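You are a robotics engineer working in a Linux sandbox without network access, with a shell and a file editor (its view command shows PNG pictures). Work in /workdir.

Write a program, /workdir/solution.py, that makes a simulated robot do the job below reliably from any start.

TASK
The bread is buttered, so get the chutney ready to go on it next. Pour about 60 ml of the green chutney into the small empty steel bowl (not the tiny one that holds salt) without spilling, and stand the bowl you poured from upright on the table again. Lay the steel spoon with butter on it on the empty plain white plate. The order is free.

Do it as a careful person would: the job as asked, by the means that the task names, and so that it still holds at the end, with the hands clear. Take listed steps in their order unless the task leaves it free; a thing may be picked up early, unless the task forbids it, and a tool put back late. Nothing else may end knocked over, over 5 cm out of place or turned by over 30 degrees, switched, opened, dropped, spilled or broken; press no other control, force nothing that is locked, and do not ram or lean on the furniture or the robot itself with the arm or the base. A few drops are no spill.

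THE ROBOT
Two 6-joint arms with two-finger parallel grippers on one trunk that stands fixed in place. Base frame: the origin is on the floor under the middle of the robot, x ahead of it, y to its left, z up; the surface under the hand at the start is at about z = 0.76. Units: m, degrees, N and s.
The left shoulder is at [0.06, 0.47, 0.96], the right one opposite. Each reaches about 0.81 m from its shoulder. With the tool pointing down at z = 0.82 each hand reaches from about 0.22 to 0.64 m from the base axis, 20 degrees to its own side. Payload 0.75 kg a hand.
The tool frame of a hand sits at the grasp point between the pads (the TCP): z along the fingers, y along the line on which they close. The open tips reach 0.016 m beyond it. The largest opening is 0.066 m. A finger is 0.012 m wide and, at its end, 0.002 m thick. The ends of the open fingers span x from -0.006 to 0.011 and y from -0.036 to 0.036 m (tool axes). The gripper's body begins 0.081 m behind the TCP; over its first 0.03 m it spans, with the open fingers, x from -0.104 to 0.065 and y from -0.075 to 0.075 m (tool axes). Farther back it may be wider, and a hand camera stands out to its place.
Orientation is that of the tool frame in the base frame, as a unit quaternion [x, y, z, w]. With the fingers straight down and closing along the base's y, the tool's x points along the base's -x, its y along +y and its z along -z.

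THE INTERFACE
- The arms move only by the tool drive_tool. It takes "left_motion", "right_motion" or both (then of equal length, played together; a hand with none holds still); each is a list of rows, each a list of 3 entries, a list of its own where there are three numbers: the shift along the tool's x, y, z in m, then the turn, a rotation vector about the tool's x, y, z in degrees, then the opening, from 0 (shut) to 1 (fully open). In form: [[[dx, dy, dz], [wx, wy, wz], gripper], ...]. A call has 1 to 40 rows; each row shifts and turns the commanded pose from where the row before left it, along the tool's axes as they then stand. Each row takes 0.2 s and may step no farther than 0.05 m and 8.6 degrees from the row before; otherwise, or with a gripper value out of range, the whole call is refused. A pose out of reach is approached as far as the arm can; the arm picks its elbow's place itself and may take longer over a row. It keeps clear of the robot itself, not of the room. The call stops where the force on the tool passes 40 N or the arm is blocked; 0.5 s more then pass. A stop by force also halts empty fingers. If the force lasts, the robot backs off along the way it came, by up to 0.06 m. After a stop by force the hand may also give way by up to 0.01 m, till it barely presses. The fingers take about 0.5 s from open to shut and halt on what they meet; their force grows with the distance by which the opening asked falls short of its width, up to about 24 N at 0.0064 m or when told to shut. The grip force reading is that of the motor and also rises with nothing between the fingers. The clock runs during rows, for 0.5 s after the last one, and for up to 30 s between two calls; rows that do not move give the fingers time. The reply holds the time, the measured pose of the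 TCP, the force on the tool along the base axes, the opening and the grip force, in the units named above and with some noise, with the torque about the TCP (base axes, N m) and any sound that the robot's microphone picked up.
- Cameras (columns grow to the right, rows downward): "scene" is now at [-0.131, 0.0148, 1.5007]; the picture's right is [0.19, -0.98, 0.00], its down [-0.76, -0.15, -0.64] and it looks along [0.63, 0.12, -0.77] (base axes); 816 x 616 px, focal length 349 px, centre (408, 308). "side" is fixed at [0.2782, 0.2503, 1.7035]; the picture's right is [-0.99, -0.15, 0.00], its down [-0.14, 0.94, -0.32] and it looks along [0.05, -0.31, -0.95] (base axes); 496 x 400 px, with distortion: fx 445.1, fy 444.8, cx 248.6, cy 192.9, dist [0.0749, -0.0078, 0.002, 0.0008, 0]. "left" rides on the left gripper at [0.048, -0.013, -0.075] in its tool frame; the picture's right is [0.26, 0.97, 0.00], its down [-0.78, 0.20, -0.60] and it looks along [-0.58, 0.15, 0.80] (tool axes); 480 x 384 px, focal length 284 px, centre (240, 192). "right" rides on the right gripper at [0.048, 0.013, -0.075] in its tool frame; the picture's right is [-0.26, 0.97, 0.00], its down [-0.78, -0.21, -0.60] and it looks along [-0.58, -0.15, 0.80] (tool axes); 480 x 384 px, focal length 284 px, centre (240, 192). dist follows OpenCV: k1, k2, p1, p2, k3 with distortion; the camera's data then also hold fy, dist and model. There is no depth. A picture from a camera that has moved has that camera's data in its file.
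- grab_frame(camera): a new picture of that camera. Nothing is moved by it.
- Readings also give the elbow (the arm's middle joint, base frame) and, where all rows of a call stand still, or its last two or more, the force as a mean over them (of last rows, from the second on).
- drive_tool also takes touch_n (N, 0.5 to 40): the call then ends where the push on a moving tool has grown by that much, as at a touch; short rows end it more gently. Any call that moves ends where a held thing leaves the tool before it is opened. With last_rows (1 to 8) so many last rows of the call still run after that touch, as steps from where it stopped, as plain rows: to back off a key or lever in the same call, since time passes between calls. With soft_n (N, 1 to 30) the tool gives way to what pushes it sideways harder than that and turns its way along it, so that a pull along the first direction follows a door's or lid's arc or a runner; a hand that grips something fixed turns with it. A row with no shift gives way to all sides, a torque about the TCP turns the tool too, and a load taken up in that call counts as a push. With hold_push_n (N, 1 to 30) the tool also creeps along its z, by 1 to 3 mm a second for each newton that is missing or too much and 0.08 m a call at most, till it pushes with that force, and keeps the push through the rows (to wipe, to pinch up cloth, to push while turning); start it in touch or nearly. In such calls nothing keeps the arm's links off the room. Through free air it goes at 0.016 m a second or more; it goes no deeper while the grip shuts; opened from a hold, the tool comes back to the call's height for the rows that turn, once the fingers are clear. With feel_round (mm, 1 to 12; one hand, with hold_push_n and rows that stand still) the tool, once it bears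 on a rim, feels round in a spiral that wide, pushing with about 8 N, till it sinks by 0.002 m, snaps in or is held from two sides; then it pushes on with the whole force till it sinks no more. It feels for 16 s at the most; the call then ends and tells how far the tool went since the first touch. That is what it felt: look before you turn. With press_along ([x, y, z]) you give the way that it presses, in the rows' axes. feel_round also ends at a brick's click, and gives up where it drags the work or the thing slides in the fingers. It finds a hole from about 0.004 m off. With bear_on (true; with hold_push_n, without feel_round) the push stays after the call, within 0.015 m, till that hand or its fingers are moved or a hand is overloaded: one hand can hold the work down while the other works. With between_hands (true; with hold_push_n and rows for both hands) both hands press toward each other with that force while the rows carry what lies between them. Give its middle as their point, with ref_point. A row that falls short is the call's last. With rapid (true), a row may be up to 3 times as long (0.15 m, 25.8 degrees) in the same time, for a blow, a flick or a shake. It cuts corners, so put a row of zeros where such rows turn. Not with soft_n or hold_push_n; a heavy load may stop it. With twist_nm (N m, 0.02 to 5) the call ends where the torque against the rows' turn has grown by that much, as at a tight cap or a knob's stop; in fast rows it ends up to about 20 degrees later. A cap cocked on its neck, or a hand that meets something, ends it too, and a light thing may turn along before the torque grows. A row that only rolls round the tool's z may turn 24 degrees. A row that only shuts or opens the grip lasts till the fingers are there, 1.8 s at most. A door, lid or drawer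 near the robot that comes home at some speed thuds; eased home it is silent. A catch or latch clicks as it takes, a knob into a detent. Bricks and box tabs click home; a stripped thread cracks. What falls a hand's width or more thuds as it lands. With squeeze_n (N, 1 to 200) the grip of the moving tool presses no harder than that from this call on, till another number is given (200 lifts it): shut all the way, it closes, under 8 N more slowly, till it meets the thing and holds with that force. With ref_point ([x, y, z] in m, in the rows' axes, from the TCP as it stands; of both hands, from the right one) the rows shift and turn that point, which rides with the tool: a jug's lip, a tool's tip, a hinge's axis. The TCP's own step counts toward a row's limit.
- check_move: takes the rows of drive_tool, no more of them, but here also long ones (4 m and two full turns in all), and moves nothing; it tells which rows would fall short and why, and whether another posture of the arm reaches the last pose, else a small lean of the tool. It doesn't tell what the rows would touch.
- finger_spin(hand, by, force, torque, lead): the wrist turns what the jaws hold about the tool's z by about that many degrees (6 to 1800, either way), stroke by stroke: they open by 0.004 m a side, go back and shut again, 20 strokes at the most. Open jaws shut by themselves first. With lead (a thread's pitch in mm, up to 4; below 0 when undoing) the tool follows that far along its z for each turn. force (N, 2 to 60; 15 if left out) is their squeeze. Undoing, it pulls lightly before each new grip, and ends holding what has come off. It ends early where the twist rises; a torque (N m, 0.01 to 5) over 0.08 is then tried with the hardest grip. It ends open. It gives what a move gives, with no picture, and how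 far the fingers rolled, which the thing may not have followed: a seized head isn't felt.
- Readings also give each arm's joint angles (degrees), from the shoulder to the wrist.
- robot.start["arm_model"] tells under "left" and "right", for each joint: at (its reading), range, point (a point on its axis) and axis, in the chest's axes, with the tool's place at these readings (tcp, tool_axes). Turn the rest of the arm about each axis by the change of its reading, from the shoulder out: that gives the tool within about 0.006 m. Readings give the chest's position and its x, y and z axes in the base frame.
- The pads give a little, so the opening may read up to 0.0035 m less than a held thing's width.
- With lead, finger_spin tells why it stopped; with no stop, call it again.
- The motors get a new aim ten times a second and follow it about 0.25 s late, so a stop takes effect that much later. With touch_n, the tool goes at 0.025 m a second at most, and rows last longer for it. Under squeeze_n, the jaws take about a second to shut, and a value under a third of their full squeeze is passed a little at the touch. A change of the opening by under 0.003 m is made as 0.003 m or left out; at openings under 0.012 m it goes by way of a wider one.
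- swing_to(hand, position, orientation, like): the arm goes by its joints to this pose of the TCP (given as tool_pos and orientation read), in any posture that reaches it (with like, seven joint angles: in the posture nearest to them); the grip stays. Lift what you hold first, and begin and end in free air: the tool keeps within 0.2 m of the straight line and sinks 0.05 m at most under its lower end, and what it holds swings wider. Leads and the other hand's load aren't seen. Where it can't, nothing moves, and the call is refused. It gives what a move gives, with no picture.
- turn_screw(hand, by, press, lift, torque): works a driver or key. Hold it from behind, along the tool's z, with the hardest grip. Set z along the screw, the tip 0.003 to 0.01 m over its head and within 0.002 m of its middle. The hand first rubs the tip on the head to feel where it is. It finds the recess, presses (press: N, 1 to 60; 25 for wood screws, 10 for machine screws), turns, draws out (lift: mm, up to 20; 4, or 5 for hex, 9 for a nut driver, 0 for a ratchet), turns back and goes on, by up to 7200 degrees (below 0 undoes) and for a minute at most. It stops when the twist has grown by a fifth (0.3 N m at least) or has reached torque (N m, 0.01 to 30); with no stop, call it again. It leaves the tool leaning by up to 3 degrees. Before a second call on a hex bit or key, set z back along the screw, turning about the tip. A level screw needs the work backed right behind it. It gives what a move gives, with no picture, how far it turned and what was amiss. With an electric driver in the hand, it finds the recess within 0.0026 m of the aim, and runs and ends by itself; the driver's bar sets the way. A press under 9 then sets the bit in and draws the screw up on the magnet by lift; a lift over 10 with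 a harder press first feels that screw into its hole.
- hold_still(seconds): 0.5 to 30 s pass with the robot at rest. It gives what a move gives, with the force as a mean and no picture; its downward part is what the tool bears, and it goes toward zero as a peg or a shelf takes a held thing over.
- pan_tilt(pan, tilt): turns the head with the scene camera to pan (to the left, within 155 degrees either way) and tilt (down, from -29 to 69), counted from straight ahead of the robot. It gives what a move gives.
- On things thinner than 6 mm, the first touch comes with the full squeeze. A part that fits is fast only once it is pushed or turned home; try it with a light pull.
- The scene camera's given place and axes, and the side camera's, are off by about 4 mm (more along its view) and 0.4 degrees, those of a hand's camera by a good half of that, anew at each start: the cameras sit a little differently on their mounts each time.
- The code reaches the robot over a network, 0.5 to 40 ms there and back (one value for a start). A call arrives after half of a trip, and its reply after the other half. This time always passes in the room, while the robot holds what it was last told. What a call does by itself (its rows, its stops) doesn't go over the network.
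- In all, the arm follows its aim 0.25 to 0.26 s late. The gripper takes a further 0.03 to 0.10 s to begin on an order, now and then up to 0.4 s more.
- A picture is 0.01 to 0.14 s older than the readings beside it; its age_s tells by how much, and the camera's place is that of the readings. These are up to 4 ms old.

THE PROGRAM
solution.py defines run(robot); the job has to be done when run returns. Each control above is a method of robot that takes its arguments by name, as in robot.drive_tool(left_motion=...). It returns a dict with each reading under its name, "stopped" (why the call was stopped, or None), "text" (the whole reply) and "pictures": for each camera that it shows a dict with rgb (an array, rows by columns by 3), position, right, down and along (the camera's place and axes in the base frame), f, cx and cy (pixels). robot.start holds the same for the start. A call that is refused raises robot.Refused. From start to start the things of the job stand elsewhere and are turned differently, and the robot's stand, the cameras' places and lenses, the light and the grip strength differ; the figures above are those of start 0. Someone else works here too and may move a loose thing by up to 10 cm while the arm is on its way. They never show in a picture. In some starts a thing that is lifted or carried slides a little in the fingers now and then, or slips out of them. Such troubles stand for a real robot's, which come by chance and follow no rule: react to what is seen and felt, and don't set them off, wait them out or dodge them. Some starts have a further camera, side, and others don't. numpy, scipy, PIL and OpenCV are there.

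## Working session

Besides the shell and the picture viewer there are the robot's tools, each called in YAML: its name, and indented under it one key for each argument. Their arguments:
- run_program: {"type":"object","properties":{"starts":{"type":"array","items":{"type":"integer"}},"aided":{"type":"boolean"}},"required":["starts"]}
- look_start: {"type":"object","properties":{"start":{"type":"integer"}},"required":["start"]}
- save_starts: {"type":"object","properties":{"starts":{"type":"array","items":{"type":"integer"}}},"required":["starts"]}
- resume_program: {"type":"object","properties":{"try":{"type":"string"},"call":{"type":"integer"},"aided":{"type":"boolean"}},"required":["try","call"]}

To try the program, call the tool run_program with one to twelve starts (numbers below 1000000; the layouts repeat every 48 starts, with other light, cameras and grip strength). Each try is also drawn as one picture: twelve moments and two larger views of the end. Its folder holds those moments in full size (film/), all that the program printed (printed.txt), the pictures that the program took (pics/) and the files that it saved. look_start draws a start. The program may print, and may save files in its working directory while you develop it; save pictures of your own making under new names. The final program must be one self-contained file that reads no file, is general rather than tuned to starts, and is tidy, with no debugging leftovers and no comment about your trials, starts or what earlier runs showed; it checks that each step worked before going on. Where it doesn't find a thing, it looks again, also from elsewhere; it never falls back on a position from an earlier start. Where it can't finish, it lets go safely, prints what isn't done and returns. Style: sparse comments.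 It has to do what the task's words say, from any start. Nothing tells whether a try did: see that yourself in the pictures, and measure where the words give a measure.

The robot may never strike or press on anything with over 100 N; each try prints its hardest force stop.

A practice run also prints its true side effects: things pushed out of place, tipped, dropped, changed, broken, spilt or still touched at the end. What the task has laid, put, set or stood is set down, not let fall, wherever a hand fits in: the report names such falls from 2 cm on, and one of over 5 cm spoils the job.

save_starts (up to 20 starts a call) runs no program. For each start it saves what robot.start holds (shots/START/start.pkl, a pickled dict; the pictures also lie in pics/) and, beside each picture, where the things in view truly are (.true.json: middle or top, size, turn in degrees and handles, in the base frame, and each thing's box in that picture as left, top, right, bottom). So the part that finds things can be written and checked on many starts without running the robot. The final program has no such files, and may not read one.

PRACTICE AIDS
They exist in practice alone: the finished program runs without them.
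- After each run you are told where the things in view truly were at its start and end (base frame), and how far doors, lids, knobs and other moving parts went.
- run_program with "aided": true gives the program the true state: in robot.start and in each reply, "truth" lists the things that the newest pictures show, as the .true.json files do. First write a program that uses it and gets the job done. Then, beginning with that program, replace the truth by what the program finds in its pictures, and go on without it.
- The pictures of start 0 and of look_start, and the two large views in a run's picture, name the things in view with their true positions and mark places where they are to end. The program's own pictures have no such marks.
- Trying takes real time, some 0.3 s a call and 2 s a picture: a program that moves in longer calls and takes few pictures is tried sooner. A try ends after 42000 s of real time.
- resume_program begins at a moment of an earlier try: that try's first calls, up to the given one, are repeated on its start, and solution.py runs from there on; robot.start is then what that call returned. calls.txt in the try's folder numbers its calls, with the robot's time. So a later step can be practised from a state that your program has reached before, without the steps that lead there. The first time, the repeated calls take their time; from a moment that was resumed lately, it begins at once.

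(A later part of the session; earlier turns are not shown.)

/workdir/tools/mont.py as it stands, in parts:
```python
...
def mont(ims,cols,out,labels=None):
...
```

run_program:
  starts: [0,1,2,3,4,5,6,7,8,9,10,11]
  aided: true

```text
start 0: the program ran to its end; ended at 18 s after 11 calls; force stops 0; side effects: none; picture: runs/010_start0/film.png
truly, at the start (base frame, m): steel bowl of green chutney middle [0.489, -0.192, 0.782], turned -155.0 degrees; small steel dip bowl middle [0.553, 0.001, 0.778], turned -32.0 degrees; plank table top [0.47, -0.1, 0.76], turned -90.0 degrees; steel butter spoon middle [0.303, -0.231, 0.766], turned 77.0 degrees; side plate middle [0.36, 0.165, 0.77], turned -90.0 degrees; butter-smeared bread slice middle [0.312, -0.033, 0.786]; bread slice middle [0.298, -0.038, 0.773]; speckled side plate middle [0.296, -0.041, 0.769], turned -90.0 degrees; tomato slice middle [0.358, 0.343, 0.774], turned -15.0 degrees; tomato slice middle [0.364, 0.352, 0.767], turned -7.0 degrees; tomato slice middle [0.295, 0.36, 0.767], turned 33.0 degrees; block of soft butter middle [0.635, 0.261, 0.777]; steel plate of salad slices middle [0.34, 0.405, 0.769], turned -90.0 degrees; tomato slice middle [0.325, 0.413, 0.768], turned 171.0 degrees; steel butter dish middle [0.635, 0.26, 0.767], turned -90.0 degrees; cucumber slice middle [0.399, 0.428, 0.766], turned 156.0 degrees
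truly, at the end (base frame, m): steel bowl of green chutney middle [0.489, -0.192, 0.782], turned -155.0 degrees; small steel dip bowl middle [0.553, 0.001, 0.778], turned -32.0 degrees; plank table top [0.47, -0.1, 0.76], turned -90.0 degrees; steel butter spoon middle [0.303, -0.231, 0.766], turned 77.0 degrees; side plate middle [0.36, 0.165, 0.77], turned -90.0 degrees; butter-smeared bread slice middle [0.312, -0.033, 0.786]; tiny steel salt bowl middle [0.652, -0.255, 0.774], turned -90.0 degrees; bread slice middle [0.298, -0.038, 0.773]; block of soft butter middle [0.635, 0.261, 0.777]; speckled side plate middle [0.296, -0.041, 0.769], turned -90.0 degrees; tomato ketchup bottle middle [0.675, -0.35, 0.858], turned -98.0 degrees; steel butter dish middle [0.635, 0.26, 0.767], turned -90.0 degrees; tomato ketchup bottle flip lid middle [0.675, -0.35, 0.96], turned to -0.0 degrees (shut 0.0, open 150.0); lunch box lid middle [0.53, -0.523, 0.827], turned to -0.0 degrees (shut 0.0, open 105.0); tomato slice middle [0.358, 0.343, 0.774], turned -15.0 degrees; lunch box middle [0.53, -0.52, 0.782], turned -2.0 degrees
truly, parts that move: lunch box lid turns from 0 (shut) to 105 (open) degrees: -0 at the start, -0 to -0 on the way, -0 at the end; sandwich press lid turns from 0 (shut) to 100 (open) degrees: -0 at the start, -0 to -0 on the way, -0 at the end; tomato ketchup bottle flip lid turns from 0 (shut) to 150 (open) degrees: -0 at the start, -0 to -0 on the way, -0 at the end
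right [1.000e-03 1.105e+00] [  0. -25. 112.   0.  90.   0.] [-0.6, -24.1, 0.0, 111.4, 0.6, 90.6, -0.5]
left [0.002 1.464] [  0. -25. 112.   0.  90.   0.] [-1.3, -24.1, 0.0, 111.3, 1.3, 90.5, -1.5]
right [0.008 1.142] [ 37.  -1. 128.   3.  50. -34.] [37.4, -1.9, 0.0, 127.7, 2.8, 50.0, -33.8]
right [0.006 0.475] [ 31.  16. 104.   1.  45.  -2.] [31.2, 15.8, 0.0, 104.8, 0.9, 45.9, -2.5]
left [0.006 0.423] [-42.  33.  74.  -1.  51.   2.] [41.8, 32.1, 0.0, 75.1, 1.1, 51.1, -2.1]
[]

start 1: the program ran to its end; ended at 17 s after 11 calls; force stops 0; side effects: none; picture: runs/010_start1/film.png
truly, at the start (base frame, m): steel bowl of green chutney middle [0.464, -0.169, 0.782], turned -2.0 degrees; small steel dip bowl middle [0.605, 0.033, 0.778], turned 0.0 degrees; plank table top [0.47, -0.05, 0.76], turned -90.0 degrees; steel butter spoon middle [0.303, -0.181, 0.766], turned 77.0 degrees; side plate middle [0.36, 0.215, 0.77], turned -90.0 degrees; butter-smeared bread slice middle [0.312, 0.017, 0.786]; bread slice middle [0.298, 0.012, 0.773]; speckled side plate middle [0.296, 0.01, 0.769], turned -90.0 degrees; tomato ketchup bottle flip lid middle [0.675, -0.3, 0.96], turned to -0.0 degrees (shut 0.0, open 150.0); tomato slice middle [0.358, 0.393, 0.774], turned -15.0 degrees; tiny steel salt bowl middle [0.652, -0.205, 0.774], turned -90.0 degrees; tomato ketchup bottle middle [0.675, -0.3, 0.858], turned -98.0 degrees; tomato slice middle [0.295, 0.41, 0.767], turned 33.0 degrees; tomato slice middle [0.364, 0.402, 0.767], turned -7.0 degrees; lunch box lid middle [0.53, -0.473, 0.827], turned to -0.0 degrees (shut 0.0, open 105.0)
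truly, at the end (base frame, m): steel bowl of green chutney middle [0.464, -0.169, 0.782], turned -2.0 degrees; small steel dip bowl middle [0.605, 0.033, 0.778], turned 0.0 degrees; plank table top [0.47, -0.05, 0.76], turned -90.0 degrees; steel butter spoon middle [0.303, -0.181, 0.766], turned 77.0 degrees; side plate middle [0.36, 0.215, 0.77], turned -90.0 degrees; block of soft butter middle [0.635, 0.311, 0.777]; tiny steel salt bowl middle [0.652, -0.205, 0.774], turned -90.0 degrees; steel butter dish middle [0.635, 0.31, 0.767], turned -90.0 degrees; butter-smeared bread slice middle [0.312, 0.017, 0.786]; tomato ketchup bottle middle [0.675, -0.3, 0.858], turned -98.0 degrees; bread slice middle [0.298, 0.012, 0.773]; speckled side plate middle [0.296, 0.01, 0.769], turned -90.0 degrees; tomato ketchup bottle flip lid middle [0.675, -0.3, 0.96], turned to -0.0 degrees (shut 0.0, open 150.0); lunch box lid middle [0.53, -0.473, 0.827], turned to -0.0 degrees (shut 0.0, open 105.0); lunch box middle [0.53, -0.47, 0.782], turned -2.0 degrees; tomato slice middle [0.358, 0.393, 0.774], turned -15.0 degrees
truly, parts that move: tomato ketchup bottle flip lid turns from 0 (shut) to 150 (open) degrees: -0 at the start, -0 to -0 on the way, -0 at the end; lunch box lid turns from 0 (shut) to 105 (open) degrees: -0 at the start, -0 to -0 on the way, -0 at the end; sandwich press lid turns from 0 (shut) to 100 (open) degrees: -0 at the start, -0 to -0 on the way, -0 at the end
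right [0.004 0.986] [  0. -25. 112.   0.  90.   0.] [-0.8, -24.3, 0.0, 112.0, 1.0, 89.7, -0.9]
left [0.003 1.316] [  0. -25. 112.   0.  90.   0.] [-0.5, -24.0, 0.0, 111.7, 0.9, 90.3, -0.7]
right [0.007 0.927] [ 44.   5. 121.   2.  51. -27.] [44.1, 3.6, 0.0, 120.8, 2.3, 51.3, -26.8]
right [0.005 0.428] [ 35.  15. 106.   1.  45.  -2.] [34.9, 14.5, 0.0, 106.6, 1.2, 44.9, -2.5]
left [0.005 0.64 ] [-37.  37.  68.  -1.  54.   2.] [37.1, 36.2, 0.0, 68.1, 1.0, 54.3, -1.9]
[]

start 2: the program ran to its end; ended at 18 s after 11 calls; force stops 0; side effects: none; picture: runs/010_start2/film.png
truly, at the start (base frame, m): steel bowl of green chutney middle [0.451, -0.166, 0.782], turned -60.0 degrees; small steel dip bowl middle [0.593, -0.001, 0.778], turned 11.0 degrees; plank table top [0.47, -0.05, 0.76], turned -90.0 degrees; steel butter spoon middle [0.303, -0.181, 0.766], turned 77.0 degrees; side plate middle [0.36, 0.215, 0.77], turned -90.0 degrees; butter-smeared bread slice middle [0.312, 0.017, 0.786]; bread slice middle [0.298, 0.012, 0.773]; speckled side plate middle [0.296, 0.009, 0.769], turned -90.0 degrees; tomato ketchup bottle flip lid middle [0.675, -0.3, 0.96], turned to -0.0 degrees (shut 0.0, open 150.0); tomato ketchup bottle middle [0.675, -0.3, 0.858], turned -98.0 degrees; tiny steel salt bowl middle [0.652, -0.205, 0.774], turned -90.0 degrees; lunch box lid middle [0.53, -0.473, 0.827], turned to -0.0 degrees (shut 0.0, open 105.0); lunch box middle [0.53, -0.47, 0.782], turned -2.0 degrees; tomato slice middle [0.358, 0.393, 0.774], turned -15.0 degrees; tomato slice middle [0.295, 0.41, 0.767], turned 33.0 degrees; tomato slice middle [0.364, 0.402, 0.767], turned -7.0 degrees
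truly, at the end (base frame, m): steel bowl of green chutney middle [0.451, -0.166, 0.782], turned -60.0 degrees; small steel dip bowl middle [0.593, -0.001, 0.778], turned 11.0 degrees; plank table top [0.47, -0.05, 0.76], turned -90.0 degrees; steel butter spoon middle [0.303, -0.181, 0.766], turned 77.0 degrees; side plate middle [0.36, 0.215, 0.77], turned -90.0 degrees; butter-smeared bread slice middle [0.312, 0.017, 0.786]; bread slice middle [0.298, 0.012, 0.773]; tiny steel salt bowl middle [0.652, -0.205, 0.774], turned -90.0 degrees; speckled side plate middle [0.296, 0.009, 0.769], turned -90.0 degrees; block of soft butter middle [0.635, 0.311, 0.777]; tomato ketchup bottle middle [0.675, -0.3, 0.858], turned -98.0 degrees; tomato ketchup bottle flip lid middle [0.675, -0.3, 0.96], turned to -0.0 degrees (shut 0.0, open 150.0); steel butter dish middle [0.635, 0.31, 0.767], turned -90.0 degrees; lunch box lid middle [0.53, -0.473, 0.827], turned to -0.0 degrees (shut 0.0, open 105.0); lunch box middle [0.53, -0.47, 0.782], turned -2.0 degrees; dial middle [0.69, -0.43, 0.808], turned to 0.0 degrees (shut 0.0, open 355.0)
truly, parts that move: tomato ketchup bottle flip lid turns from 0 (shut) to 150 (open) degrees: -0 at the start, -0 to -0 on the way, -0 at the end; lunch box lid turns from 0 (shut) to 105 (open) degrees: -0 at the start, -0 to -0 on the way, -0 at the end; sandwich press lid turns from 0 (shut) to 100 (open) degrees: -0 at the start, -0 to -0 on the way, -0 at the end; dial turns from 0 (shut) to 355 (open) degrees: 0 at the start, 0 to 0 on the way, 0 at the end
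right [0.004 0.778] [  0. -25. 112.   0.  90.   0.] [-0.6, -24.3, 0.0, 112.0, 0.7, 89.7, -0.7]
left [0.004 1.473] [  0. -25. 112.   0.  90.   0.] [-0.7, -23.7, 0.0, 111.6, 1.0, 90.2, -0.8]
right [0.007 1.02 ] [ 44.   5. 121.   2.  51. -27.] [44.1, 3.6, 0.0, 120.8, 2.1, 51.2, -26.7]
right [0.005 0.316] [ 36.  14. 108.   1.  44.  -2.] [35.9, 13.1, 0.0, 108.4, 1.1, 44.5, -2.9]
left [0.005 0.834] [-40.  40.  62.  -1.  56.   2.] [39.9, 39.0, 0.0, 62.9, 0.7, 56.8, -1.4]
[]

start 3: the program ran to its end; ended at 18 s after 11 calls; force stops 0; side effects: none; picture: runs/010_start3/film.png
truly, at the start (base frame, m): steel bowl of green chutney middle [0.494, -0.26, 0.782], turned -176.0 degrees; small steel dip bowl middle [0.489, -0.023, 0.778], turned 98.0 degrees; plank table top [0.47, -0.05, 0.76], turned -90.0 degrees; steel butter spoon middle [0.303, -0.181, 0.766], turned 77.0 degrees; side plate middle [0.36, 0.215, 0.77], turned -90.0 degrees; butter-smeared bread slice middle [0.312, 0.017, 0.786]; bread slice middle [0.298, 0.012, 0.773]; speckled side plate middle [0.296, 0.009, 0.769], turned -90.0 degrees; tomato ketchup bottle flip lid middle [0.675, -0.3, 0.96], turned to -0.0 degrees (shut 0.0, open 150.0); lunch box lid middle [0.53, -0.473, 0.827], turned to -0.0 degrees (shut 0.0, open 105.0); tomato ketchup bottle middle [0.675, -0.3, 0.858], turned -98.0 degrees; lunch box middle [0.53, -0.47, 0.782], turned -2.0 degrees; tiny steel salt bowl middle [0.652, -0.205, 0.774], turned -90.0 degrees; tomato slice middle [0.358, 0.393, 0.774], turned -15.0 degrees; dial middle [0.69, -0.43, 0.808], turned to 0.0 degrees (shut 0.0, open 355.0); tomato slice middle [0.364, 0.402, 0.767], turned -7.0 degrees
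truly, at the end (base frame, m): steel bowl of green chutney middle [0.494, -0.26, 0.782], turned -176.0 degrees; small steel dip bowl middle [0.489, -0.023, 0.778], turned 98.0 degrees; plank table top [0.47, -0.05, 0.76], turned -90.0 degrees; steel butter spoon middle [0.303, -0.181, 0.766], turned 77.0 degrees; side plate middle [0.36, 0.215, 0.77], turned -90.0 degrees; butter-smeared bread slice middle [0.312, 0.017, 0.786]; bread slice middle [0.298, 0.012, 0.773]; lunch box lid middle [0.53, -0.473, 0.827], turned to -0.0 degrees (shut 0.0, open 105.0); speckled side plate middle [0.296, 0.009, 0.769], turned -90.0 degrees; lunch box middle [0.53, -0.47, 0.782], turned -2.0 degrees; tomato ketchup bottle middle [0.675, -0.3, 0.858], turned -98.0 degrees; tomato ketchup bottle flip lid middle [0.675, -0.3, 0.96], turned to -0.0 degrees (shut 0.0, open 150.0); tiny steel salt bowl middle [0.652, -0.205, 0.774], turned -90.0 degrees; dial middle [0.69, -0.43, 0.808], turned to 0.0 degrees (shut 0.0, open 355.0); kitchen timer middle [0.69, -0.43, 0.777], turned -90.0 degrees; block of soft butter middle [0.635, 0.311, 0.777]
truly, parts that move: tomato ketchup bottle flip lid turns from 0 (shut) to 150 (open) degrees: -0 at the start, -0 to -0 on the way, -0 at the end; lunch box lid turns from 0 (shut) to 105 (open) degrees: -0 at the start, -0 to -0 on the way, -0 at the end; dial turns from 0 (shut) to 355 (open) degrees: 0 at the start, 0 to 0 on the way, 0 at the end; sandwich press lid turns from 0 (shut) to 100 (open) degrees: -0 at the start, -0 to -0 on the way, -0 at the end
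right [0.003 0.625] [  0. -25. 112.   0.  90.   0.] [-0.3, -24.4, 0.0, 112.0, 0.6, 89.7, -0.3]
left [0.003 1.164] [  0. -25. 112.   0.  90.   0.] [-0.5, -24.2, 0.0, 111.8, 0.9, 90.1, -0.6]
right [0.009 1.02 ] [ 44.   5. 121.   2.  51. -27.] [44.1, 3.9, 0.0, 120.2, 1.8, 51.5, -26.5]
right [0.003 0.433] [ 24.  12. 111.   1.  43.  -2.] [23.9, 11.2, 0.0, 111.7, 1.1, 43.0, -2.9]
left [0.007 0.403] [-47.  28.  83.  -1.  47.   2.] [47.3, 26.7, 0.0, 84.0, 1.1, 47.4, -2.0]
[]

start 4: the program ran to its end; ended at 17 s after 11 calls; force stops 0; side effects: none; picture: runs/010_start4/film.png
truly, at the start (base frame, m): steel bowl of green chutney middle [0.42, -0.144, 0.782], turned -98.0 degrees; small steel dip bowl middle [0.543, 0.013, 0.778], turned -104.0 degrees; plank table top [0.47, 0.0, 0.76], turned -90.0 degrees; steel butter spoon middle [0.303, -0.131, 0.766], turned 77.0 degrees; side plate middle [0.36, 0.265, 0.77], turned -90.0 degrees; butter-smeared bread slice middle [0.312, 0.067, 0.786]; bread slice middle [0.298, 0.062, 0.773]; speckled side plate middle [0.297, 0.059, 0.769], turned -90.0 degrees; tomato slice middle [0.358, 0.443, 0.774], turned -15.0 degrees; tomato slice middle [0.364, 0.452, 0.767], turned -7.0 degrees; tomato ketchup bottle flip lid middle [0.675, -0.25, 0.96], turned to -0.0 degrees (shut 0.0, open 150.0)
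truly, at the end (base frame, m): steel bowl of green chutney middle [0.42, -0.144, 0.782], turned -98.0 degrees; small steel dip bowl middle [0.543, 0.013, 0.778], turned -104.0 degrees; plank table top [0.47, 0.0, 0.76], turned -90.0 degrees; steel butter spoon middle [0.303, -0.131, 0.766], turned 77.0 degrees; side plate middle [0.36, 0.265, 0.77], turned -90.0 degrees; butter-smeared bread slice middle [0.312, 0.067, 0.786]; bread slice middle [0.298, 0.062, 0.773]; speckled side plate middle [0.297, 0.059, 0.769], turned -90.0 degrees; lunch box lid middle [0.53, -0.423, 0.827], turned to -0.0 degrees (shut 0.0, open 105.0); lunch box middle [0.53, -0.42, 0.782], turned -2.0 degrees; tiny steel salt bowl middle [0.652, -0.155, 0.774], turned -90.0 degrees; tomato ketchup bottle middle [0.675, -0.25, 0.858], turned -98.0 degrees; tomato ketchup bottle flip lid middle [0.675, -0.25, 0.96], turned to -0.0 degrees (shut 0.0, open 150.0); block of soft butter middle [0.635, 0.361, 0.777]; steel butter dish middle [0.635, 0.36, 0.767], turned -90.0 degrees; dial middle [0.69, -0.38, 0.808], turned to 0.0 degrees (shut 0.0, open 355.0)
truly, parts that move: tomato ketchup bottle flip lid turns from 0 (shut) to 150 (open) degrees: -0 at the start, -0 to -0 on the way, -0 at the end; sandwich press lid turns from 0 (shut) to 100 (open) degrees: -0 at the start, -0 to -0 on the way, -0 at the end; lunch box lid turns from 0 (shut) to 105 (open) degrees: -0 at the start, -0 to -0 on the way, -0 at the end; dial turns from 0 (shut) to 355 (open) degrees: 0 at the start, 0 to 0 on the way, 0 at the end
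right [0.004 1.311] [  0. -25. 112.   0.  90.   0.] [-0.5, -23.7, 0.0, 111.5, 0.9, 90.3, -0.6]
left [0.002 1.181] [  0. -25. 112.   0.  90.   0.] [-0.7, -24.1, 0.0, 111.4, 1.0, 90.5, -1.0]
right [0.005 0.981] [ 50.  11. 113.   2.  53. -21.] [49.4, 9.9, 0.0, 112.7, 1.9, 52.9, -21.2]
right [0.004 0.627] [ 40.  12. 110.   1.  43.  -2.] [40.3, 11.8, 0.0, 110.6, 1.3, 43.5, -3.2]
left [0.006 0.451] [-42.  30.  80.  -1.  49.   2.] [41.7, 29.2, 0.0, 79.9, 1.0, 49.3, -2.0]
[]

start 5: the program ran to its end; ended at 17 s after 11 calls; force stops 0; side effects: none; picture: runs/010_start5/film.png
truly, at the start (base frame, m): steel bowl of green chutney middle [0.518, -0.265, 0.782], turned 177.0 degrees; small steel dip bowl middle [0.591, -0.002, 0.778], turned 111.0 degrees; plank table top [0.47, -0.05, 0.76], turned -90.0 degrees; steel butter spoon middle [0.303, -0.181, 0.766], turned 77.0 degrees; side plate middle [0.36, 0.215, 0.77], turned -90.0 degrees; butter-smeared bread slice middle [0.312, 0.017, 0.786]; bread slice middle [0.298, 0.012, 0.773]; speckled side plate middle [0.296, 0.009, 0.769], turned -90.0 degrees; tomato slice middle [0.358, 0.393, 0.774], turned -15.0 degrees; tomato slice middle [0.364, 0.402, 0.767], turned -7.0 degrees; tomato slice middle [0.295, 0.41, 0.767], turned 33.0 degrees; steel plate of salad slices middle [0.34, 0.455, 0.769], turned -90.0 degrees; tomato slice middle [0.325, 0.463, 0.768], turned 171.0 degrees; block of soft butter middle [0.635, 0.311, 0.777]; tomato ketchup bottle flip lid middle [0.675, -0.3, 0.96], turned to -0.0 degrees (shut 0.0, open 150.0); steel butter dish middle [0.635, 0.31, 0.767], turned -90.0 degrees
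truly, at the end (base frame, m): steel bowl of green chutney middle [0.518, -0.265, 0.782], turned 177.0 degrees; small steel dip bowl middle [0.591, -0.002, 0.778], turned 111.0 degrees; plank table top [0.47, -0.05, 0.76], turned -90.0 degrees; steel butter spoon middle [0.303, -0.181, 0.766], turned 77.0 degrees; side plate middle [0.36, 0.215, 0.77], turned -90.0 degrees; lunch box lid middle [0.53, -0.473, 0.827], turned to -0.0 degrees (shut 0.0, open 105.0); lunch box middle [0.53, -0.47, 0.782], turned -2.0 degrees; tomato ketchup bottle middle [0.675, -0.3, 0.858], turned -98.0 degrees; tomato ketchup bottle flip lid middle [0.675, -0.3, 0.96], turned to -0.0 degrees (shut 0.0, open 150.0); tiny steel salt bowl middle [0.652, -0.205, 0.774], turned -90.0 degrees; butter-smeared bread slice middle [0.312, 0.017, 0.786]; dial middle [0.69, -0.43, 0.808], turned to 0.0 degrees (shut 0.0, open 355.0); bread slice middle [0.298, 0.012, 0.773]; speckled side plate middle [0.296, 0.009, 0.769], turned -90.0 degrees; kitchen timer middle [0.69, -0.43, 0.777], turned -90.0 degrees; block of soft butter middle [0.635, 0.311, 0.777]
truly, parts that move: tomato ketchup bottle flip lid turns from 0 (shut) to 150 (open) degrees: -0 at the start, -0 to -0 on the way, -0 at the end; lunch box lid turns from 0 (shut) to 105 (open) degrees: -0 at the start, -0 to -0 on the way, -0 at the end; sandwich press lid turns from 0 (shut) to 100 (open) degrees: -0 at the start, -0 to -0 on the way, -0 at the end; dial turns from 0 (shut) to 355 (open) degrees: 0 at the start, 0 to 0 on the way, 0 at the end
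right [0.004 1.097] [  0. -25. 112.   0.  90.   0.] [0.2, -24.1, 0.0, 111.6, 0.6, 90.3, 0.4]
left [0.003 0.977] [  0. -25. 112.   0.  90.   0.] [-0.6, -24.4, 0.0, 112.0, 0.9, 89.6, -0.4]
right [0.008 0.965] [ 44.   5. 121.   2.  51. -27.] [44.0, 3.9, 0.0, 120.5, 2.3, 51.2, -27.0]
right [0.004 0.712] [ 22.  15. 106.   1.  45.  -2.] [22.1, 14.4, 0.0, 106.9, 1.4, 45.1, -3.2]
left [0.007 0.486] [-40.  39.  63.  -1.  56.   2.] [39.9, 38.7, 0.0, 63.1, 1.0, 56.6, -1.9]
[]

start 6: the program ran to its end; ended at 18 s after 11 calls; force stops 0; side effects: none; picture: runs/010_start6/film.png
truly, at the start (base frame, m): steel bowl of green chutney middle [0.451, -0.208, 0.782], turned 168.0 degrees; small steel dip bowl middle [0.498, -0.074, 0.778], turned 105.0 degrees; plank table top [0.47, -0.1, 0.76], turned -90.0 degrees; steel butter spoon middle [0.303, -0.231, 0.766], turned 77.0 degrees; side plate middle [0.36, 0.165, 0.77], turned -90.0 degrees; butter-smeared bread slice middle [0.312, -0.033, 0.786]; bread slice middle [0.298, -0.038, 0.773]; speckled side plate middle [0.296, -0.04, 0.769], turned -90.0 degrees; tomato slice middle [0.358, 0.343, 0.774], turned -15.0 degrees; tomato ketchup bottle flip lid middle [0.675, -0.35, 0.96], turned to -0.0 degrees (shut 0.0, open 150.0); tomato slice middle [0.364, 0.352, 0.767], turned -7.0 degrees; tomato slice middle [0.295, 0.36, 0.767], turned 33.0 degrees; steel plate of salad slices middle [0.34, 0.405, 0.769], turned -90.0 degrees; tomato slice middle [0.325, 0.413, 0.768], turned 171.0 degrees; tomato ketchup bottle middle [0.675, -0.35, 0.858], turned -98.0 degrees; tiny steel salt bowl middle [0.652, -0.255, 0.774], turned -90.0 degrees
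truly, at the end (base frame, m): steel bowl of green chutney middle [0.451, -0.208, 0.782], turned 168.0 degrees; small steel dip bowl middle [0.498, -0.074, 0.778], turned 105.0 degrees; plank table top [0.47, -0.1, 0.76], turned -90.0 degrees; steel butter spoon middle [0.303, -0.231, 0.766], turned 77.0 degrees; side plate middle [0.36, 0.165, 0.77], turned -90.0 degrees; butter-smeared bread slice middle [0.312, -0.033, 0.786]; bread slice middle [0.298, -0.038, 0.773]; speckled side plate middle [0.296, -0.04, 0.769], turned -90.0 degrees; tiny steel salt bowl middle [0.652, -0.255, 0.774], turned -90.0 degrees; tomato ketchup bottle middle [0.675, -0.35, 0.858], turned -98.0 degrees; tomato ketchup bottle flip lid middle [0.675, -0.35, 0.96], turned to -0.0 degrees (shut 0.0, open 150.0); lunch box lid middle [0.53, -0.523, 0.827], turned to -0.0 degrees (shut 0.0, open 105.0); lunch box middle [0.53, -0.52, 0.782], turned -2.0 degrees; block of soft butter middle [0.635, 0.261, 0.777]; steel butter dish middle [0.635, 0.26, 0.767], turned -90.0 degrees; tomato slice middle [0.358, 0.343, 0.774], turned -15.0 degrees
truly, parts that move: tomato ketchup bottle flip lid turns from 0 (shut) to 150 (open) degrees: -0 at the start, -0 to -0 on the way, -0 at the end; lunch box lid turns from 0 (shut) to 105 (open) degrees: -0 at the start, -0 to -0 on the way, -0 at the end; sandwich press lid turns from 0 (shut) to 100 (open) degrees: -0 at the start, -0 to -0 on the way, -0 at the end
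right [0.002 0.856] [  0. -25. 112.   0.  90.   0.] [-0.3, -24.5, 0.0, 112.0, 0.6, 90.1, -0.1]
left [0.002 1.296] [  0. -25. 112.   0.  90.   0.] [-0.9, -24.1, 0.0, 111.5, 1.1, 90.2, -0.8]
right [0.008 1.23 ] [ 37.  -1. 128.   3.  50. -35.] [37.2, -1.6, 0.0, 127.4, 2.7, 49.7, -34.4]
right [0.005 0.342] [ 32.  10. 114.   1.  42.  -3.] [32.1, 9.3, 0.0, 114.1, 0.9, 42.8, -2.7]
left [0.004 0.655] [-50.  37.  68.  -1.  54.   2.] [49.5, 36.2, 0.0, 68.0, 0.9, 54.1, -1.6]
[]

start 7: the program ran to its end; ended at 19 s after 11 calls; force stops 0; side effects: none; picture: runs/010_start7/film.png
truly, at the start (base frame, m): steel bowl of green chutney middle [0.472, -0.294, 0.782], turned -70.0 degrees; small steel dip bowl middle [0.565, -0.132, 0.778], turned 75.0 degrees; plank table top [0.47, -0.1, 0.76], turned -90.0 degrees; steel butter spoon middle [0.303, -0.231, 0.766], turned 77.0 degrees; side plate middle [0.36, 0.165, 0.77], turned -90.0 degrees; butter-smeared bread slice middle [0.312, -0.033, 0.786]; bread slice middle [0.298, -0.038, 0.773]; speckled side plate middle [0.296, -0.041, 0.769], turned -90.0 degrees; tomato ketchup bottle flip lid middle [0.675, -0.35, 0.96], turned to -0.0 degrees (shut 0.0, open 150.0); tomato slice middle [0.358, 0.343, 0.774], turned -15.0 degrees; lunch box lid middle [0.53, -0.523, 0.827], turned to -0.0 degrees (shut 0.0, open 105.0); tomato ketchup bottle middle [0.675, -0.35, 0.858], turned -98.0 degrees; tomato slice middle [0.364, 0.352, 0.767], turned -7.0 degrees; tomato slice middle [0.295, 0.36, 0.767], turned 33.0 degrees; tiny steel salt bowl middle [0.652, -0.255, 0.774], turned -90.0 degrees; block of soft butter middle [0.635, 0.261, 0.777]
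truly, at the end (base frame, m): steel bowl of green chutney middle [0.472, -0.294, 0.782], turned -70.0 degrees; small steel dip bowl middle [0.565, -0.132, 0.778], turned 75.0 degrees; plank table top [0.47, -0.1, 0.76], turned -90.0 degrees; steel butter spoon middle [0.303, -0.231, 0.766], turned 77.0 degrees; side plate middle [0.36, 0.165, 0.77], turned -90.0 degrees; butter-smeared bread slice middle [0.312, -0.033, 0.786]; lunch box lid middle [0.53, -0.523, 0.827], turned to -0.0 degrees (shut 0.0, open 105.0); bread slice middle [0.298, -0.038, 0.773]; speckled side plate middle [0.296, -0.041, 0.769], turned -90.0 degrees; lunch box middle [0.53, -0.52, 0.782], turned -2.0 degrees; tomato ketchup bottle middle [0.675, -0.35, 0.858], turned -98.0 degrees; tomato ketchup bottle flip lid middle [0.675, -0.35, 0.96], turned to -0.0 degrees (shut 0.0, open 150.0); tiny steel salt bowl middle [0.652, -0.255, 0.774], turned -90.0 degrees; dial middle [0.69, -0.48, 0.808], turned to 0.0 degrees (shut 0.0, open 355.0); kitchen timer middle [0.69, -0.48, 0.777], turned -90.0 degrees; block of soft butter middle [0.635, 0.261, 0.777]
truly, parts that move: tomato ketchup bottle flip lid turns from 0 (shut) to 150 (open) degrees: -0 at the start, -0 to -0 on the way, -0 at the end; lunch box lid turns from 0 (shut) to 105 (open) degrees: -0 at the start, -0 to -0 on the way, -0 at the end; sandwich press lid turns from 0 (shut) to 100 (open) degrees: -0 at the start, -0 to -0 on the way, -0 at the end; dial turns from 0 (shut) to 355 (open) degrees: 0 at the start, 0 to 0 on the way, 0 at the end
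right [0.003 0.918] [  0. -25. 112.   0.  90.   0.] [-0.5, -24.2, 0.0, 111.8, 0.7, 90.1, -0.7]
left [0.004 1.606] [  0. -25. 112.   0.  90.   0.] [-1.4, -23.9, 0.0, 111.9, 1.4, 89.9, -1.3]
right [0.008 0.948] [ 37.  -1. 128.   3.  50. -35.] [37.3, -1.3, 0.0, 127.1, 2.4, 50.1, -33.7]
right [0.006 0.62 ] [ 21.   6. 119.   1.  41.  -3.] [21.4, 5.8, 0.0, 119.3, 1.1, 41.2, -3.0]
left [0.015 0.561] [-49.  67.  11.  -0.  80.   1.] [48.4, 64.9, 0.0, 14.1, 0.8, 79.4, -1.2]
[]

start 8: the program ran to its end; ended at 17 s after 11 calls; force stops 0; side effects: none; picture: runs/010_start8/film.png
truly, at the start (base frame, m): steel bowl of green chutney middle [0.502, -0.261, 0.782], turned 179.0 degrees; small steel dip bowl middle [0.503, 0.011, 0.778], turned -145.0 degrees; plank table top [0.47, -0.05, 0.76], turned -90.0 degrees; steel butter spoon middle [0.303, -0.181, 0.766], turned 77.0 degrees; side plate middle [0.346, 0.214, 0.77], turned -1.0 degrees; butter-smeared bread slice middle [0.312, 0.017, 0.786]; bread slice middle [0.298, 0.012, 0.773]; speckled side plate middle [0.296, 0.009, 0.769], turned -90.0 degrees; tomato ketchup bottle flip lid middle [0.675, -0.3, 0.96], turned to -0.0 degrees (shut 0.0, open 150.0); tomato ketchup bottle middle [0.675, -0.3, 0.858], turned -98.0 degrees; lunch box lid middle [0.53, -0.473, 0.827], turned to -0.0 degrees (shut 0.0, open 105.0); tiny steel salt bowl middle [0.652, -0.205, 0.774], turned -90.0 degrees; lunch box middle [0.53, -0.47, 0.782], turned -2.0 degrees; tomato slice middle [0.358, 0.393, 0.774], turned -15.0 degrees; tomato slice middle [0.364, 0.402, 0.767], turned -7.0 degrees; tomato slice middle [0.295, 0.41, 0.767], turned 33.0 degrees
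truly, at the end (base frame, m): steel bowl of green chutney middle [0.502, -0.261, 0.782], turned 179.0 degrees; small steel dip bowl middle [0.503, 0.011, 0.778], turned -145.0 degrees; plank table top [0.47, -0.05, 0.76], turned -90.0 degrees; steel butter spoon middle [0.303, -0.181, 0.766], turned 77.0 degrees; side plate middle [0.346, 0.214, 0.77], turned -1.0 degrees; butter-smeared bread slice middle [0.312, 0.017, 0.786]; lunch box lid middle [0.53, -0.473, 0.827], turned to -0.0 degrees (shut 0.0, open 105.0); bread slice middle [0.298, 0.012, 0.773]; speckled side plate middle [0.296, 0.009, 0.769], turned -90.0 degrees; lunch box middle [0.53, -0.47, 0.782], turned -2.0 degrees; tomato ketchup bottle middle [0.675, -0.3, 0.858], turned -98.0 degrees; tomato ketchup bottle flip lid middle [0.675, -0.3, 0.96], turned to -0.0 degrees (shut 0.0, open 150.0); tiny steel salt bowl middle [0.652, -0.205, 0.774], turned -90.0 degrees; dial middle [0.69, -0.43, 0.808], turned to 0.0 degrees (shut 0.0, open 355.0); kitchen timer middle [0.69, -0.43, 0.777], turned -90.0 degrees; block of soft butter middle [0.635, 0.311, 0.777]
truly, parts that move: tomato ketchup bottle flip lid turns from 0 (shut) to 150 (open) degrees: -0 at the start, -0 to -0 on the way, -0 at the end; lunch box lid turns from 0 (shut) to 105 (open) degrees: -0 at the start, -0 to -0 on the way, -0 at the end; sandwich press lid turns from 0 (shut) to 100 (open) degrees: -0 at the start, -0 to -0 on the way, -0 at the end; dial turns from 0 (shut) to 355 (open) degrees: 0 at the start, 0 to 0 on the way, 0 at the end
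right [0.004 0.58 ] [  0. -25. 112.   0.  90.   0.] [-0.3, -24.3, 0.0, 111.6, 0.6, 89.6, -0.3]
left [0.004 1.202] [  0. -25. 112.   0.  90.   0.] [-1.0, -24.3, 0.0, 112.0, 1.1, 89.5, -1.1]
right [0.009 1.218] [ 44.   5. 121.   2.  51. -27.] [43.9, 3.5, 0.0, 120.7, 1.8, 51.3, -26.6]
right [0.003 0.615] [ 23.  13. 110.   1.  44.  -2.] [23.3, 12.4, 0.0, 109.8, 0.8, 43.7, -3.0]
left [0.006 0.402] [-44.  25.  88.  -1.  45.   2.] [44.3, 24.1, 0.0, 88.4, 0.9, 45.8, -1.9]
[]

start 9: the program ran to its end; ended at 19 s after 11 calls; force stops 0; side effects: none; picture: runs/010_start9/film.png
truly, at the start (base frame, m): steel bowl of green chutney middle [0.492, -0.27, 0.782], turned -50.0 degrees; small steel dip bowl middle [0.496, -0.039, 0.778], turned 169.0 degrees; plank table top [0.47, -0.1, 0.76], turned -90.0 degrees; steel butter spoon middle [0.303, -0.231, 0.766], turned 77.0 degrees; side plate middle [0.37, 0.161, 0.77], turned 0.0 degrees; butter-smeared bread slice middle [0.312, -0.033, 0.786]; bread slice middle [0.298, -0.038, 0.773]; speckled side plate middle [0.296, -0.041, 0.769], turned -90.0 degrees; tomato ketchup bottle flip lid middle [0.675, -0.35, 0.96], turned to -0.0 degrees (shut 0.0, open 150.0); lunch box lid middle [0.53, -0.523, 0.827], turned to -0.0 degrees (shut 0.0, open 105.0); tomato ketchup bottle middle [0.675, -0.35, 0.858], turned -98.0 degrees; tomato slice middle [0.358, 0.343, 0.774], turned -15.0 degrees; tiny steel salt bowl middle [0.652, -0.255, 0.774], turned -90.0 degrees; tomato slice middle [0.295, 0.36, 0.767], turned 33.0 degrees; tomato slice middle [0.364, 0.352, 0.767], turned -7.0 degrees
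truly, at the end (base frame, m): steel bowl of green chutney middle [0.492, -0.27, 0.782], turned -50.0 degrees; small steel dip bowl middle [0.496, -0.039, 0.778], turned 169.0 degrees; plank table top [0.47, -0.1, 0.76], turned -90.0 degrees; steel butter spoon middle [0.303, -0.231, 0.766], turned 77.0 degrees; side plate middle [0.37, 0.161, 0.77], turned 0.0 degrees; butter-smeared bread slice middle [0.312, -0.033, 0.786]; bread slice middle [0.298, -0.038, 0.773]; speckled side plate middle [0.296, -0.041, 0.769], turned -90.0 degrees; lunch box lid middle [0.53, -0.523, 0.827], turned to -0.0 degrees (shut 0.0, open 105.0); tomato ketchup bottle middle [0.675, -0.35, 0.858], turned -98.0 degrees; tiny steel salt bowl middle [0.652, -0.255, 0.774], turned -90.0 degrees; tomato ketchup bottle flip lid middle [0.675, -0.35, 0.96], turned to -0.0 degrees (shut 0.0, open 150.0); lunch box middle [0.53, -0.52, 0.782], turned -2.0 degrees; dial middle [0.69, -0.48, 0.808], turned to 0.0 degrees (shut 0.0, open 355.0); block of soft butter middle [0.635, 0.261, 0.777]; steel butter dish middle [0.635, 0.26, 0.767], turned -90.0 degrees
truly, parts that move: tomato ketchup bottle flip lid turns from 0 (shut) to 150 (open) degrees: -0 at the start, -0 to -0 on the way, -0 at the end; lunch box lid turns from 0 (shut) to 105 (open) degrees: -0 at the start, -0 to -0 on the way, -0 at the end; sandwich press lid turns from 0 (shut) to 100 (open) degrees: -0 at the start, -0 to -0 on the way, -0 at the end; sandwich press switch turns from -7 (shut) to 7 (open) degrees: -7 at the start, -7 to -7 on the way, -7 at the end; dial turns from 0 (shut) to 355 (open) degrees: 0 at the start, 0 to 0 on the way, 0 at the end
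right [0.004 0.911] [  0. -25. 112.   0.  90.   0.] [0.1, -24.3, 0.0, 112.1, 0.5, 90.0, 0.1]
left [0.004 1.296] [  0. -25. 112.   0.  90.   0.] [-1.1, -24.2, 0.0, 112.2, 1.1, 89.7, -1.2]
right [0.007 1.072] [ 37.  -1. 128.   3.  50. -35.] [36.9, -1.6, 0.0, 127.5, 2.7, 49.7, -34.3]
right [0.004 0.386] [ 23.  11. 113.   1.  43.  -3.] [23.1, 10.5, 0.0, 112.5, 1.0, 43.2, -2.7]
left [0.007 0.335] [-48.  31.  78.  -1.  49.   2.] [47.6, 29.9, 0.0, 78.7, 1.1, 49.5, -2.2]
[]

start 10: the program ran to its end; ended at 19 s after 11 calls; force stops 0; side effects: none; picture: runs/010_start10/film.png
truly, at the start (base frame, m): steel bowl of green chutney middle [0.494, -0.314, 0.782], turned 72.0 degrees; small steel dip bowl middle [0.536, -0.058, 0.778], turned -33.0 degrees; plank table top [0.47, -0.1, 0.76], turned -90.0 degrees; steel butter spoon middle [0.303, -0.231, 0.766], turned 77.0 degrees; side plate middle [0.36, 0.165, 0.77], turned -90.0 degrees; butter-smeared bread slice middle [0.312, -0.033, 0.786]; bread slice middle [0.298, -0.038, 0.773]; speckled side plate middle [0.296, -0.041, 0.769], turned -90.0 degrees; tomato ketchup bottle flip lid middle [0.675, -0.35, 0.96], turned to -0.0 degrees (shut 0.0, open 150.0); tomato slice middle [0.358, 0.343, 0.774], turned -15.0 degrees; tomato slice middle [0.364, 0.352, 0.767], turned -7.0 degrees; tomato slice middle [0.295, 0.36, 0.767], turned 33.0 degrees; lunch box lid middle [0.53, -0.523, 0.827], turned to -0.0 degrees (shut 0.0, open 105.0); tomato ketchup bottle middle [0.675, -0.35, 0.858], turned -98.0 degrees; tiny steel salt bowl middle [0.652, -0.255, 0.774], turned -90.0 degrees; block of soft butter middle [0.635, 0.261, 0.777]
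truly, at the end (base frame, m): steel bowl of green chutney middle [0.494, -0.314, 0.782], turned 72.0 degrees; small steel dip bowl middle [0.536, -0.058, 0.778], turned -33.0 degrees; plank table top [0.47, -0.1, 0.76], turned -90.0 degrees; steel butter spoon middle [0.303, -0.231, 0.766], turned 77.0 degrees; side plate middle [0.36, 0.165, 0.77], turned -90.0 degrees; lunch box lid middle [0.53, -0.523, 0.827], turned to -0.0 degrees (shut 0.0, open 105.0); butter-smeared bread slice middle [0.312, -0.033, 0.786]; lunch box middle [0.53, -0.52, 0.782], turned -2.0 degrees; bread slice middle [0.298, -0.038, 0.773]; speckled side plate middle [0.296, -0.041, 0.769], turned -90.0 degrees; tomato ketchup bottle middle [0.675, -0.35, 0.858], turned -98.0 degrees; tomato ketchup bottle flip lid middle [0.675, -0.35, 0.96], turned to -0.0 degrees (shut 0.0, open 150.0); tiny steel salt bowl middle [0.652, -0.255, 0.774], turned -90.0 degrees; dial middle [0.69, -0.48, 0.808], turned to 0.0 degrees (shut 0.0, open 355.0); kitchen timer middle [0.69, -0.48, 0.777], turned -90.0 degrees; block of soft butter middle [0.635, 0.261, 0.777]
truly, parts that move: tomato ketchup bottle flip lid turns from 0 (shut) to 150 (open) degrees: -0 at the start, -0 to -0 on the way, -0 at the end; lunch box lid turns from 0 (shut) to 105 (open) degrees: -0 at the start, -0 to -0 on the way, -0 at the end; sandwich press lid turns from 0 (shut) to 100 (open) degrees: -0 at the start, -0 to -0 on the way, -0 at the end; dial turns from 0 (shut) to 355 (open) degrees: 0 at the start, 0 to 0 on the way, 0 at the end
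right [0.003 0.781] [  0. -25. 112.   0.  90.   0.] [-0.4, -24.1, 0.0, 111.4, 0.7, 90.2, -0.3]
left [0.005 1.366] [  0. -25. 112.   0.  90.   0.] [-1.5, -24.9, 0.0, 112.6, 1.2, 90.1, -1.4]
right [0.008 0.964] [ 37.  -1. 128.   3.  49. -35.] [37.0, -1.5, 0.0, 127.3, 2.8, 50.1, -34.3]
right [0.005 0.615] [ 18.   8. 116.   1.  41.  -3.] [18.1, 8.2, 0.0, 116.3, 1.2, 42.0, -2.9]
left [0.007 0.325] [-47.  40.  63.  -1.  56.   2.] [46.4, 39.0, 0.0, 62.4, 0.9, 56.9, -1.8]
[]

start 11: the program ran to its end; ended at 17 s after 11 calls; force stops 0; side effects: none; picture: runs/010_start11/film.png
truly, at the start (base frame, m): steel bowl of green chutney middle [0.46, -0.278, 0.782], turned 144.0 degrees; small steel dip bowl middle [0.555, 0.035, 0.778], turned 1.0 degrees; plank table top [0.47, -0.05, 0.76], turned -90.0 degrees; steel butter spoon middle [0.303, -0.181, 0.766], turned 77.0 degrees; side plate middle [0.299, 0.218, 0.77], turned 177.0 degrees; butter-smeared bread slice middle [0.312, 0.017, 0.786]; bread slice middle [0.298, 0.012, 0.773]; speckled side plate middle [0.296, 0.009, 0.769], turned -90.0 degrees; tomato ketchup bottle flip lid middle [0.675, -0.3, 0.96], turned to -0.0 degrees (shut 0.0, open 150.0); tomato slice middle [0.358, 0.393, 0.774], turned -15.0 degrees; lunch box lid middle [0.53, -0.473, 0.827], turned to -0.0 degrees (shut 0.0, open 105.0); tomato slice middle [0.364, 0.402, 0.767], turned -7.0 degrees; tomato ketchup bottle middle [0.675, -0.3, 0.858], turned -98.0 degrees; tomato slice middle [0.295, 0.41, 0.767], turned 33.0 degrees; lunch box middle [0.53, -0.47, 0.782], turned -2.0 degrees; tiny steel salt bowl middle [0.652, -0.205, 0.774], turned -90.0 degrees
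truly, at the end (base frame, m): steel bowl of green chutney middle [0.46, -0.278, 0.782], turned 144.0 degrees; small steel dip bowl middle [0.555, 0.035, 0.778], turned 1.0 degrees; plank table top [0.47, -0.05, 0.76], turned -90.0 degrees; steel butter spoon middle [0.303, -0.181, 0.766], turned 77.0 degrees; side plate middle [0.299, 0.218, 0.77], turned 177.0 degrees; lunch box lid middle [0.53, -0.473, 0.827], turned to -0.0 degrees (shut 0.0, open 105.0); lunch box middle [0.53, -0.47, 0.782], turned -2.0 degrees; butter-smeared bread slice middle [0.312, 0.017, 0.786]; bread slice middle [0.298, 0.012, 0.773]; speckled side plate middle [0.296, 0.009, 0.769], turned -90.0 degrees; tomato ketchup bottle middle [0.675, -0.3, 0.858], turned -98.0 degrees; tomato ketchup bottle flip lid middle [0.675, -0.3, 0.96], turned to -0.0 degrees (shut 0.0, open 150.0); block of soft butter middle [0.635, 0.311, 0.777]; tiny steel salt bowl middle [0.652, -0.205, 0.774], turned -90.0 degrees; steel butter dish middle [0.635, 0.31, 0.767], turned -90.0 degrees; dial middle [0.69, -0.43, 0.808], turned to 0.0 degrees (shut 0.0, open 355.0)
truly, parts that move: tomato ketchup bottle flip lid turns from 0 (shut) to 150 (open) degrees: -0 at the start, -0 to -0 on the way, -0 at the end; lunch box lid turns from 0 (shut) to 105 (open) degrees: -0 at the start, -0 to -0 on the way, -0 at the end; sandwich press lid turns from 0 (shut) to 100 (open) degrees: -0 at the start, -0 to -0 on the way, -0 at the end; dial turns from 0 (shut) to 355 (open) degrees: 0 at the start, 0 to 0 on the way, 0 at the end
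right [0.004 0.941] [  0. -25. 112.   0.  90.   0.] [-0.4, -24.2, 0.0, 111.9, 0.8, 89.9, -0.6]
left [1.000e-03 1.067e+00] [  0. -25. 112.   0.  90.   0.] [-1.0, -24.6, 0.0, 111.7, 1.1, 90.2, -1.2]
right [0.006 0.873] [ 44.   5. 121.   2.  51. -27.] [44.2, 4.0, 0.0, 120.6, 1.9, 51.1, -26.6]
right [0.005 0.73 ] [ 23.   6. 120.   1.  40.  -3.] [23.6, 5.0, 0.0, 120.3, 1.3, 41.0, -3.5]
left [0.006 0.712] [-40.  29.  81.  -1.  48.   2.] [39.6, 27.9, 0.0, 81.9, 1.4, 48.4, -2.1]
[]
```

```bash
cd /workdir && ls runs/010_start0 runs/010_start0/pics && cat tools/show.py tools/vis.py tools/mont.py && python - <<'E'
import sys; sys.path.insert(0,'tools')
from mont import mont
import cv2,glob
ims=[];lab=[]
for s in range(6):
    f=sorted(glob.glob(f'runs/010_start{s}/pics/*scene.png'))
    print(f)
E
```

```text
runs/010_start0:
calls.txt
film
film.png
pics
printed.txt
solution.py
truth.json

runs/010_start0/pics:
000_left.json
000_left.png
000_right.json
000_right.png
000_scene.json
000_scene.png
000_side.json
000_side.png
005_scene.json
005_scene.png
007_right.json
007_right.png
010_right.json
010_right.png
012_left.json
012_left.png
013_scene.json
013_scene.png
import sys,glob,os; sys.path.insert(0,'/workdir/tools')
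from mont import *
# show.py run cols scale [patterns...]
run=glob.glob(f'/workdir/runs/{sys.argv[1]}*')[0]; cols=int(sys.argv[2]); sc=float(sys.argv[3])
fs=[]
for p in (sys.argv[4:] or ['']):
    fs+=[f for f in sorted(glob.glob(f'{run}/pics/*{p}*.png')) if p.startswith('000') or not os.path.basename(f).startswith('000')]
mont([cv2.resize(cv2.imread(f),None,fx=sc,fy=sc,interpolation=cv2.INTER_CUBIC if sc>1 else cv2.INTER_AREA) for f in fs],cols,'/workdir/out/a.png',[os.path.basename(f)[:-4] for f in fs])
print(len(fs))
import numpy as np, cv2, json
from scipy.optimize import least_squares
from scipy.spatial.transform import Rotation as Rot
def load(path):
    d=json.load(open(path+'.json')); d['rgb']=cv2.imread(path+'.png')[:,:,::-1].copy()
    return d
def axes(d):
    A=np.array([d['right'],d['down'],d['along']],float).T
    U,_,V=np.linalg.svd(A); return U@V
def proj(d,P):
    Q=(np.asarray(P)-np.array(d['position']))@axes(d)
    return Q[...,:2]/Q[...,2:]*d['f']+[d['cx'],d['cy']]
def circle(c,n,r,N=72):
    n=n/np.linalg.norm(n); a=np.cross([0,1,0],n); a/=np.linalg.norm(a); b=np.cross(n,a)
    t=np.arange(N)*2*np.pi/N
    return c+r*(np.cos(t)[:,None]*a+np.sin(t)[:,None]*b)
def onplane(d,uv,c,n):
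    uv=np.asarray(uv,float)
    r=np.c_[(uv-[d['cx'],d['cy']])/d['f'],np.ones(len(uv))]@axes(d).T
    o=np.array(d['position'])
    return o+r*(((c-o)@n)/(r@n))[:,None]
import cv2,numpy as np,sys
def mont(ims,cols,out,labels=None):
    h=max(i.shape[0] for i in ims);w=max(i.shape[1] for i in ims)
    rows=(len(ims)+cols-1)//cols
    M=np.zeros((rows*h,cols*w,3),np.uint8)
    for k,i in enumerate(ims):
        i=i.copy()
        if labels: cv2.putText(i,str(labels[k]),(5,20),0,0.6,(0,255,255),2)
        M[k//cols*h:k//cols*h+i.shape[0],k%cols*w:k%cols*w+i.shape[1]]=i
    cv2.imwrite(out,M)
if __name__=='__main__':
    mont([cv2.imread(f) for f in sys.argv[3:]],int(sys.argv[2]),sys.argv[1],[f.split('/')[-1][:-4] for f in sys.argv[3:]])
['runs/010_start0/pics/000_scene.png', 'runs/010_start0/pics/005_scene.png', 'runs/010_start0/pics/013_scene.png']
['runs/010_start1/pics/000_scene.png', 'runs/010_start1/pics/005_scene.png', 'runs/010_start1/pics/013_scene.png']
['runs/010_start2/pics/000_scene.png', 'runs/010_start2/pics/005_scene.png', 'runs/010_start2/pics/014_scene.png']
['runs/010_start3/pics/000_scene.png', 'runs/010_start3/pics/005_scene.png', 'runs/010_start3/pics/013_scene.png']
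['runs/010_start4/pics/000_scene.png', 'runs/010_start4/pics/005_scene.png', 'runs/010_start4/pics/013_scene.png']
['runs/010_start5/pics/000_scene.png', 'runs/010_start5/pics/005_scene.png', 'runs/010_start5/pics/013_scene.png']
```

```bash
cd /workdir && python - <<'E'
import sys; sys.path.insert(0,'tools')
from mont import mont
import cv2,glob
ims=[];lab=[]
for s in range(12):
    im=cv2.imread(f'runs/010_start{s}/pics/005_scene.png')
    h,w=im.shape[:2]
    ims.append(im[h//2-150:h//2+130,w//2-240:w//2+280]);lab.append(s)
mont(ims,3,'out/a.png',lab)
ims=[];lab=[]
for s in range(12):
    f=[x for x in sorted(glob.glob(f'runs/010_start{s}/pics/*right.png')) if '000_' not in x]
    ims.append(cv2.imread(f[0]));lab.append(s)
mont(ims,4,'out/b.png',lab)
E
```

```text
(no output)
```

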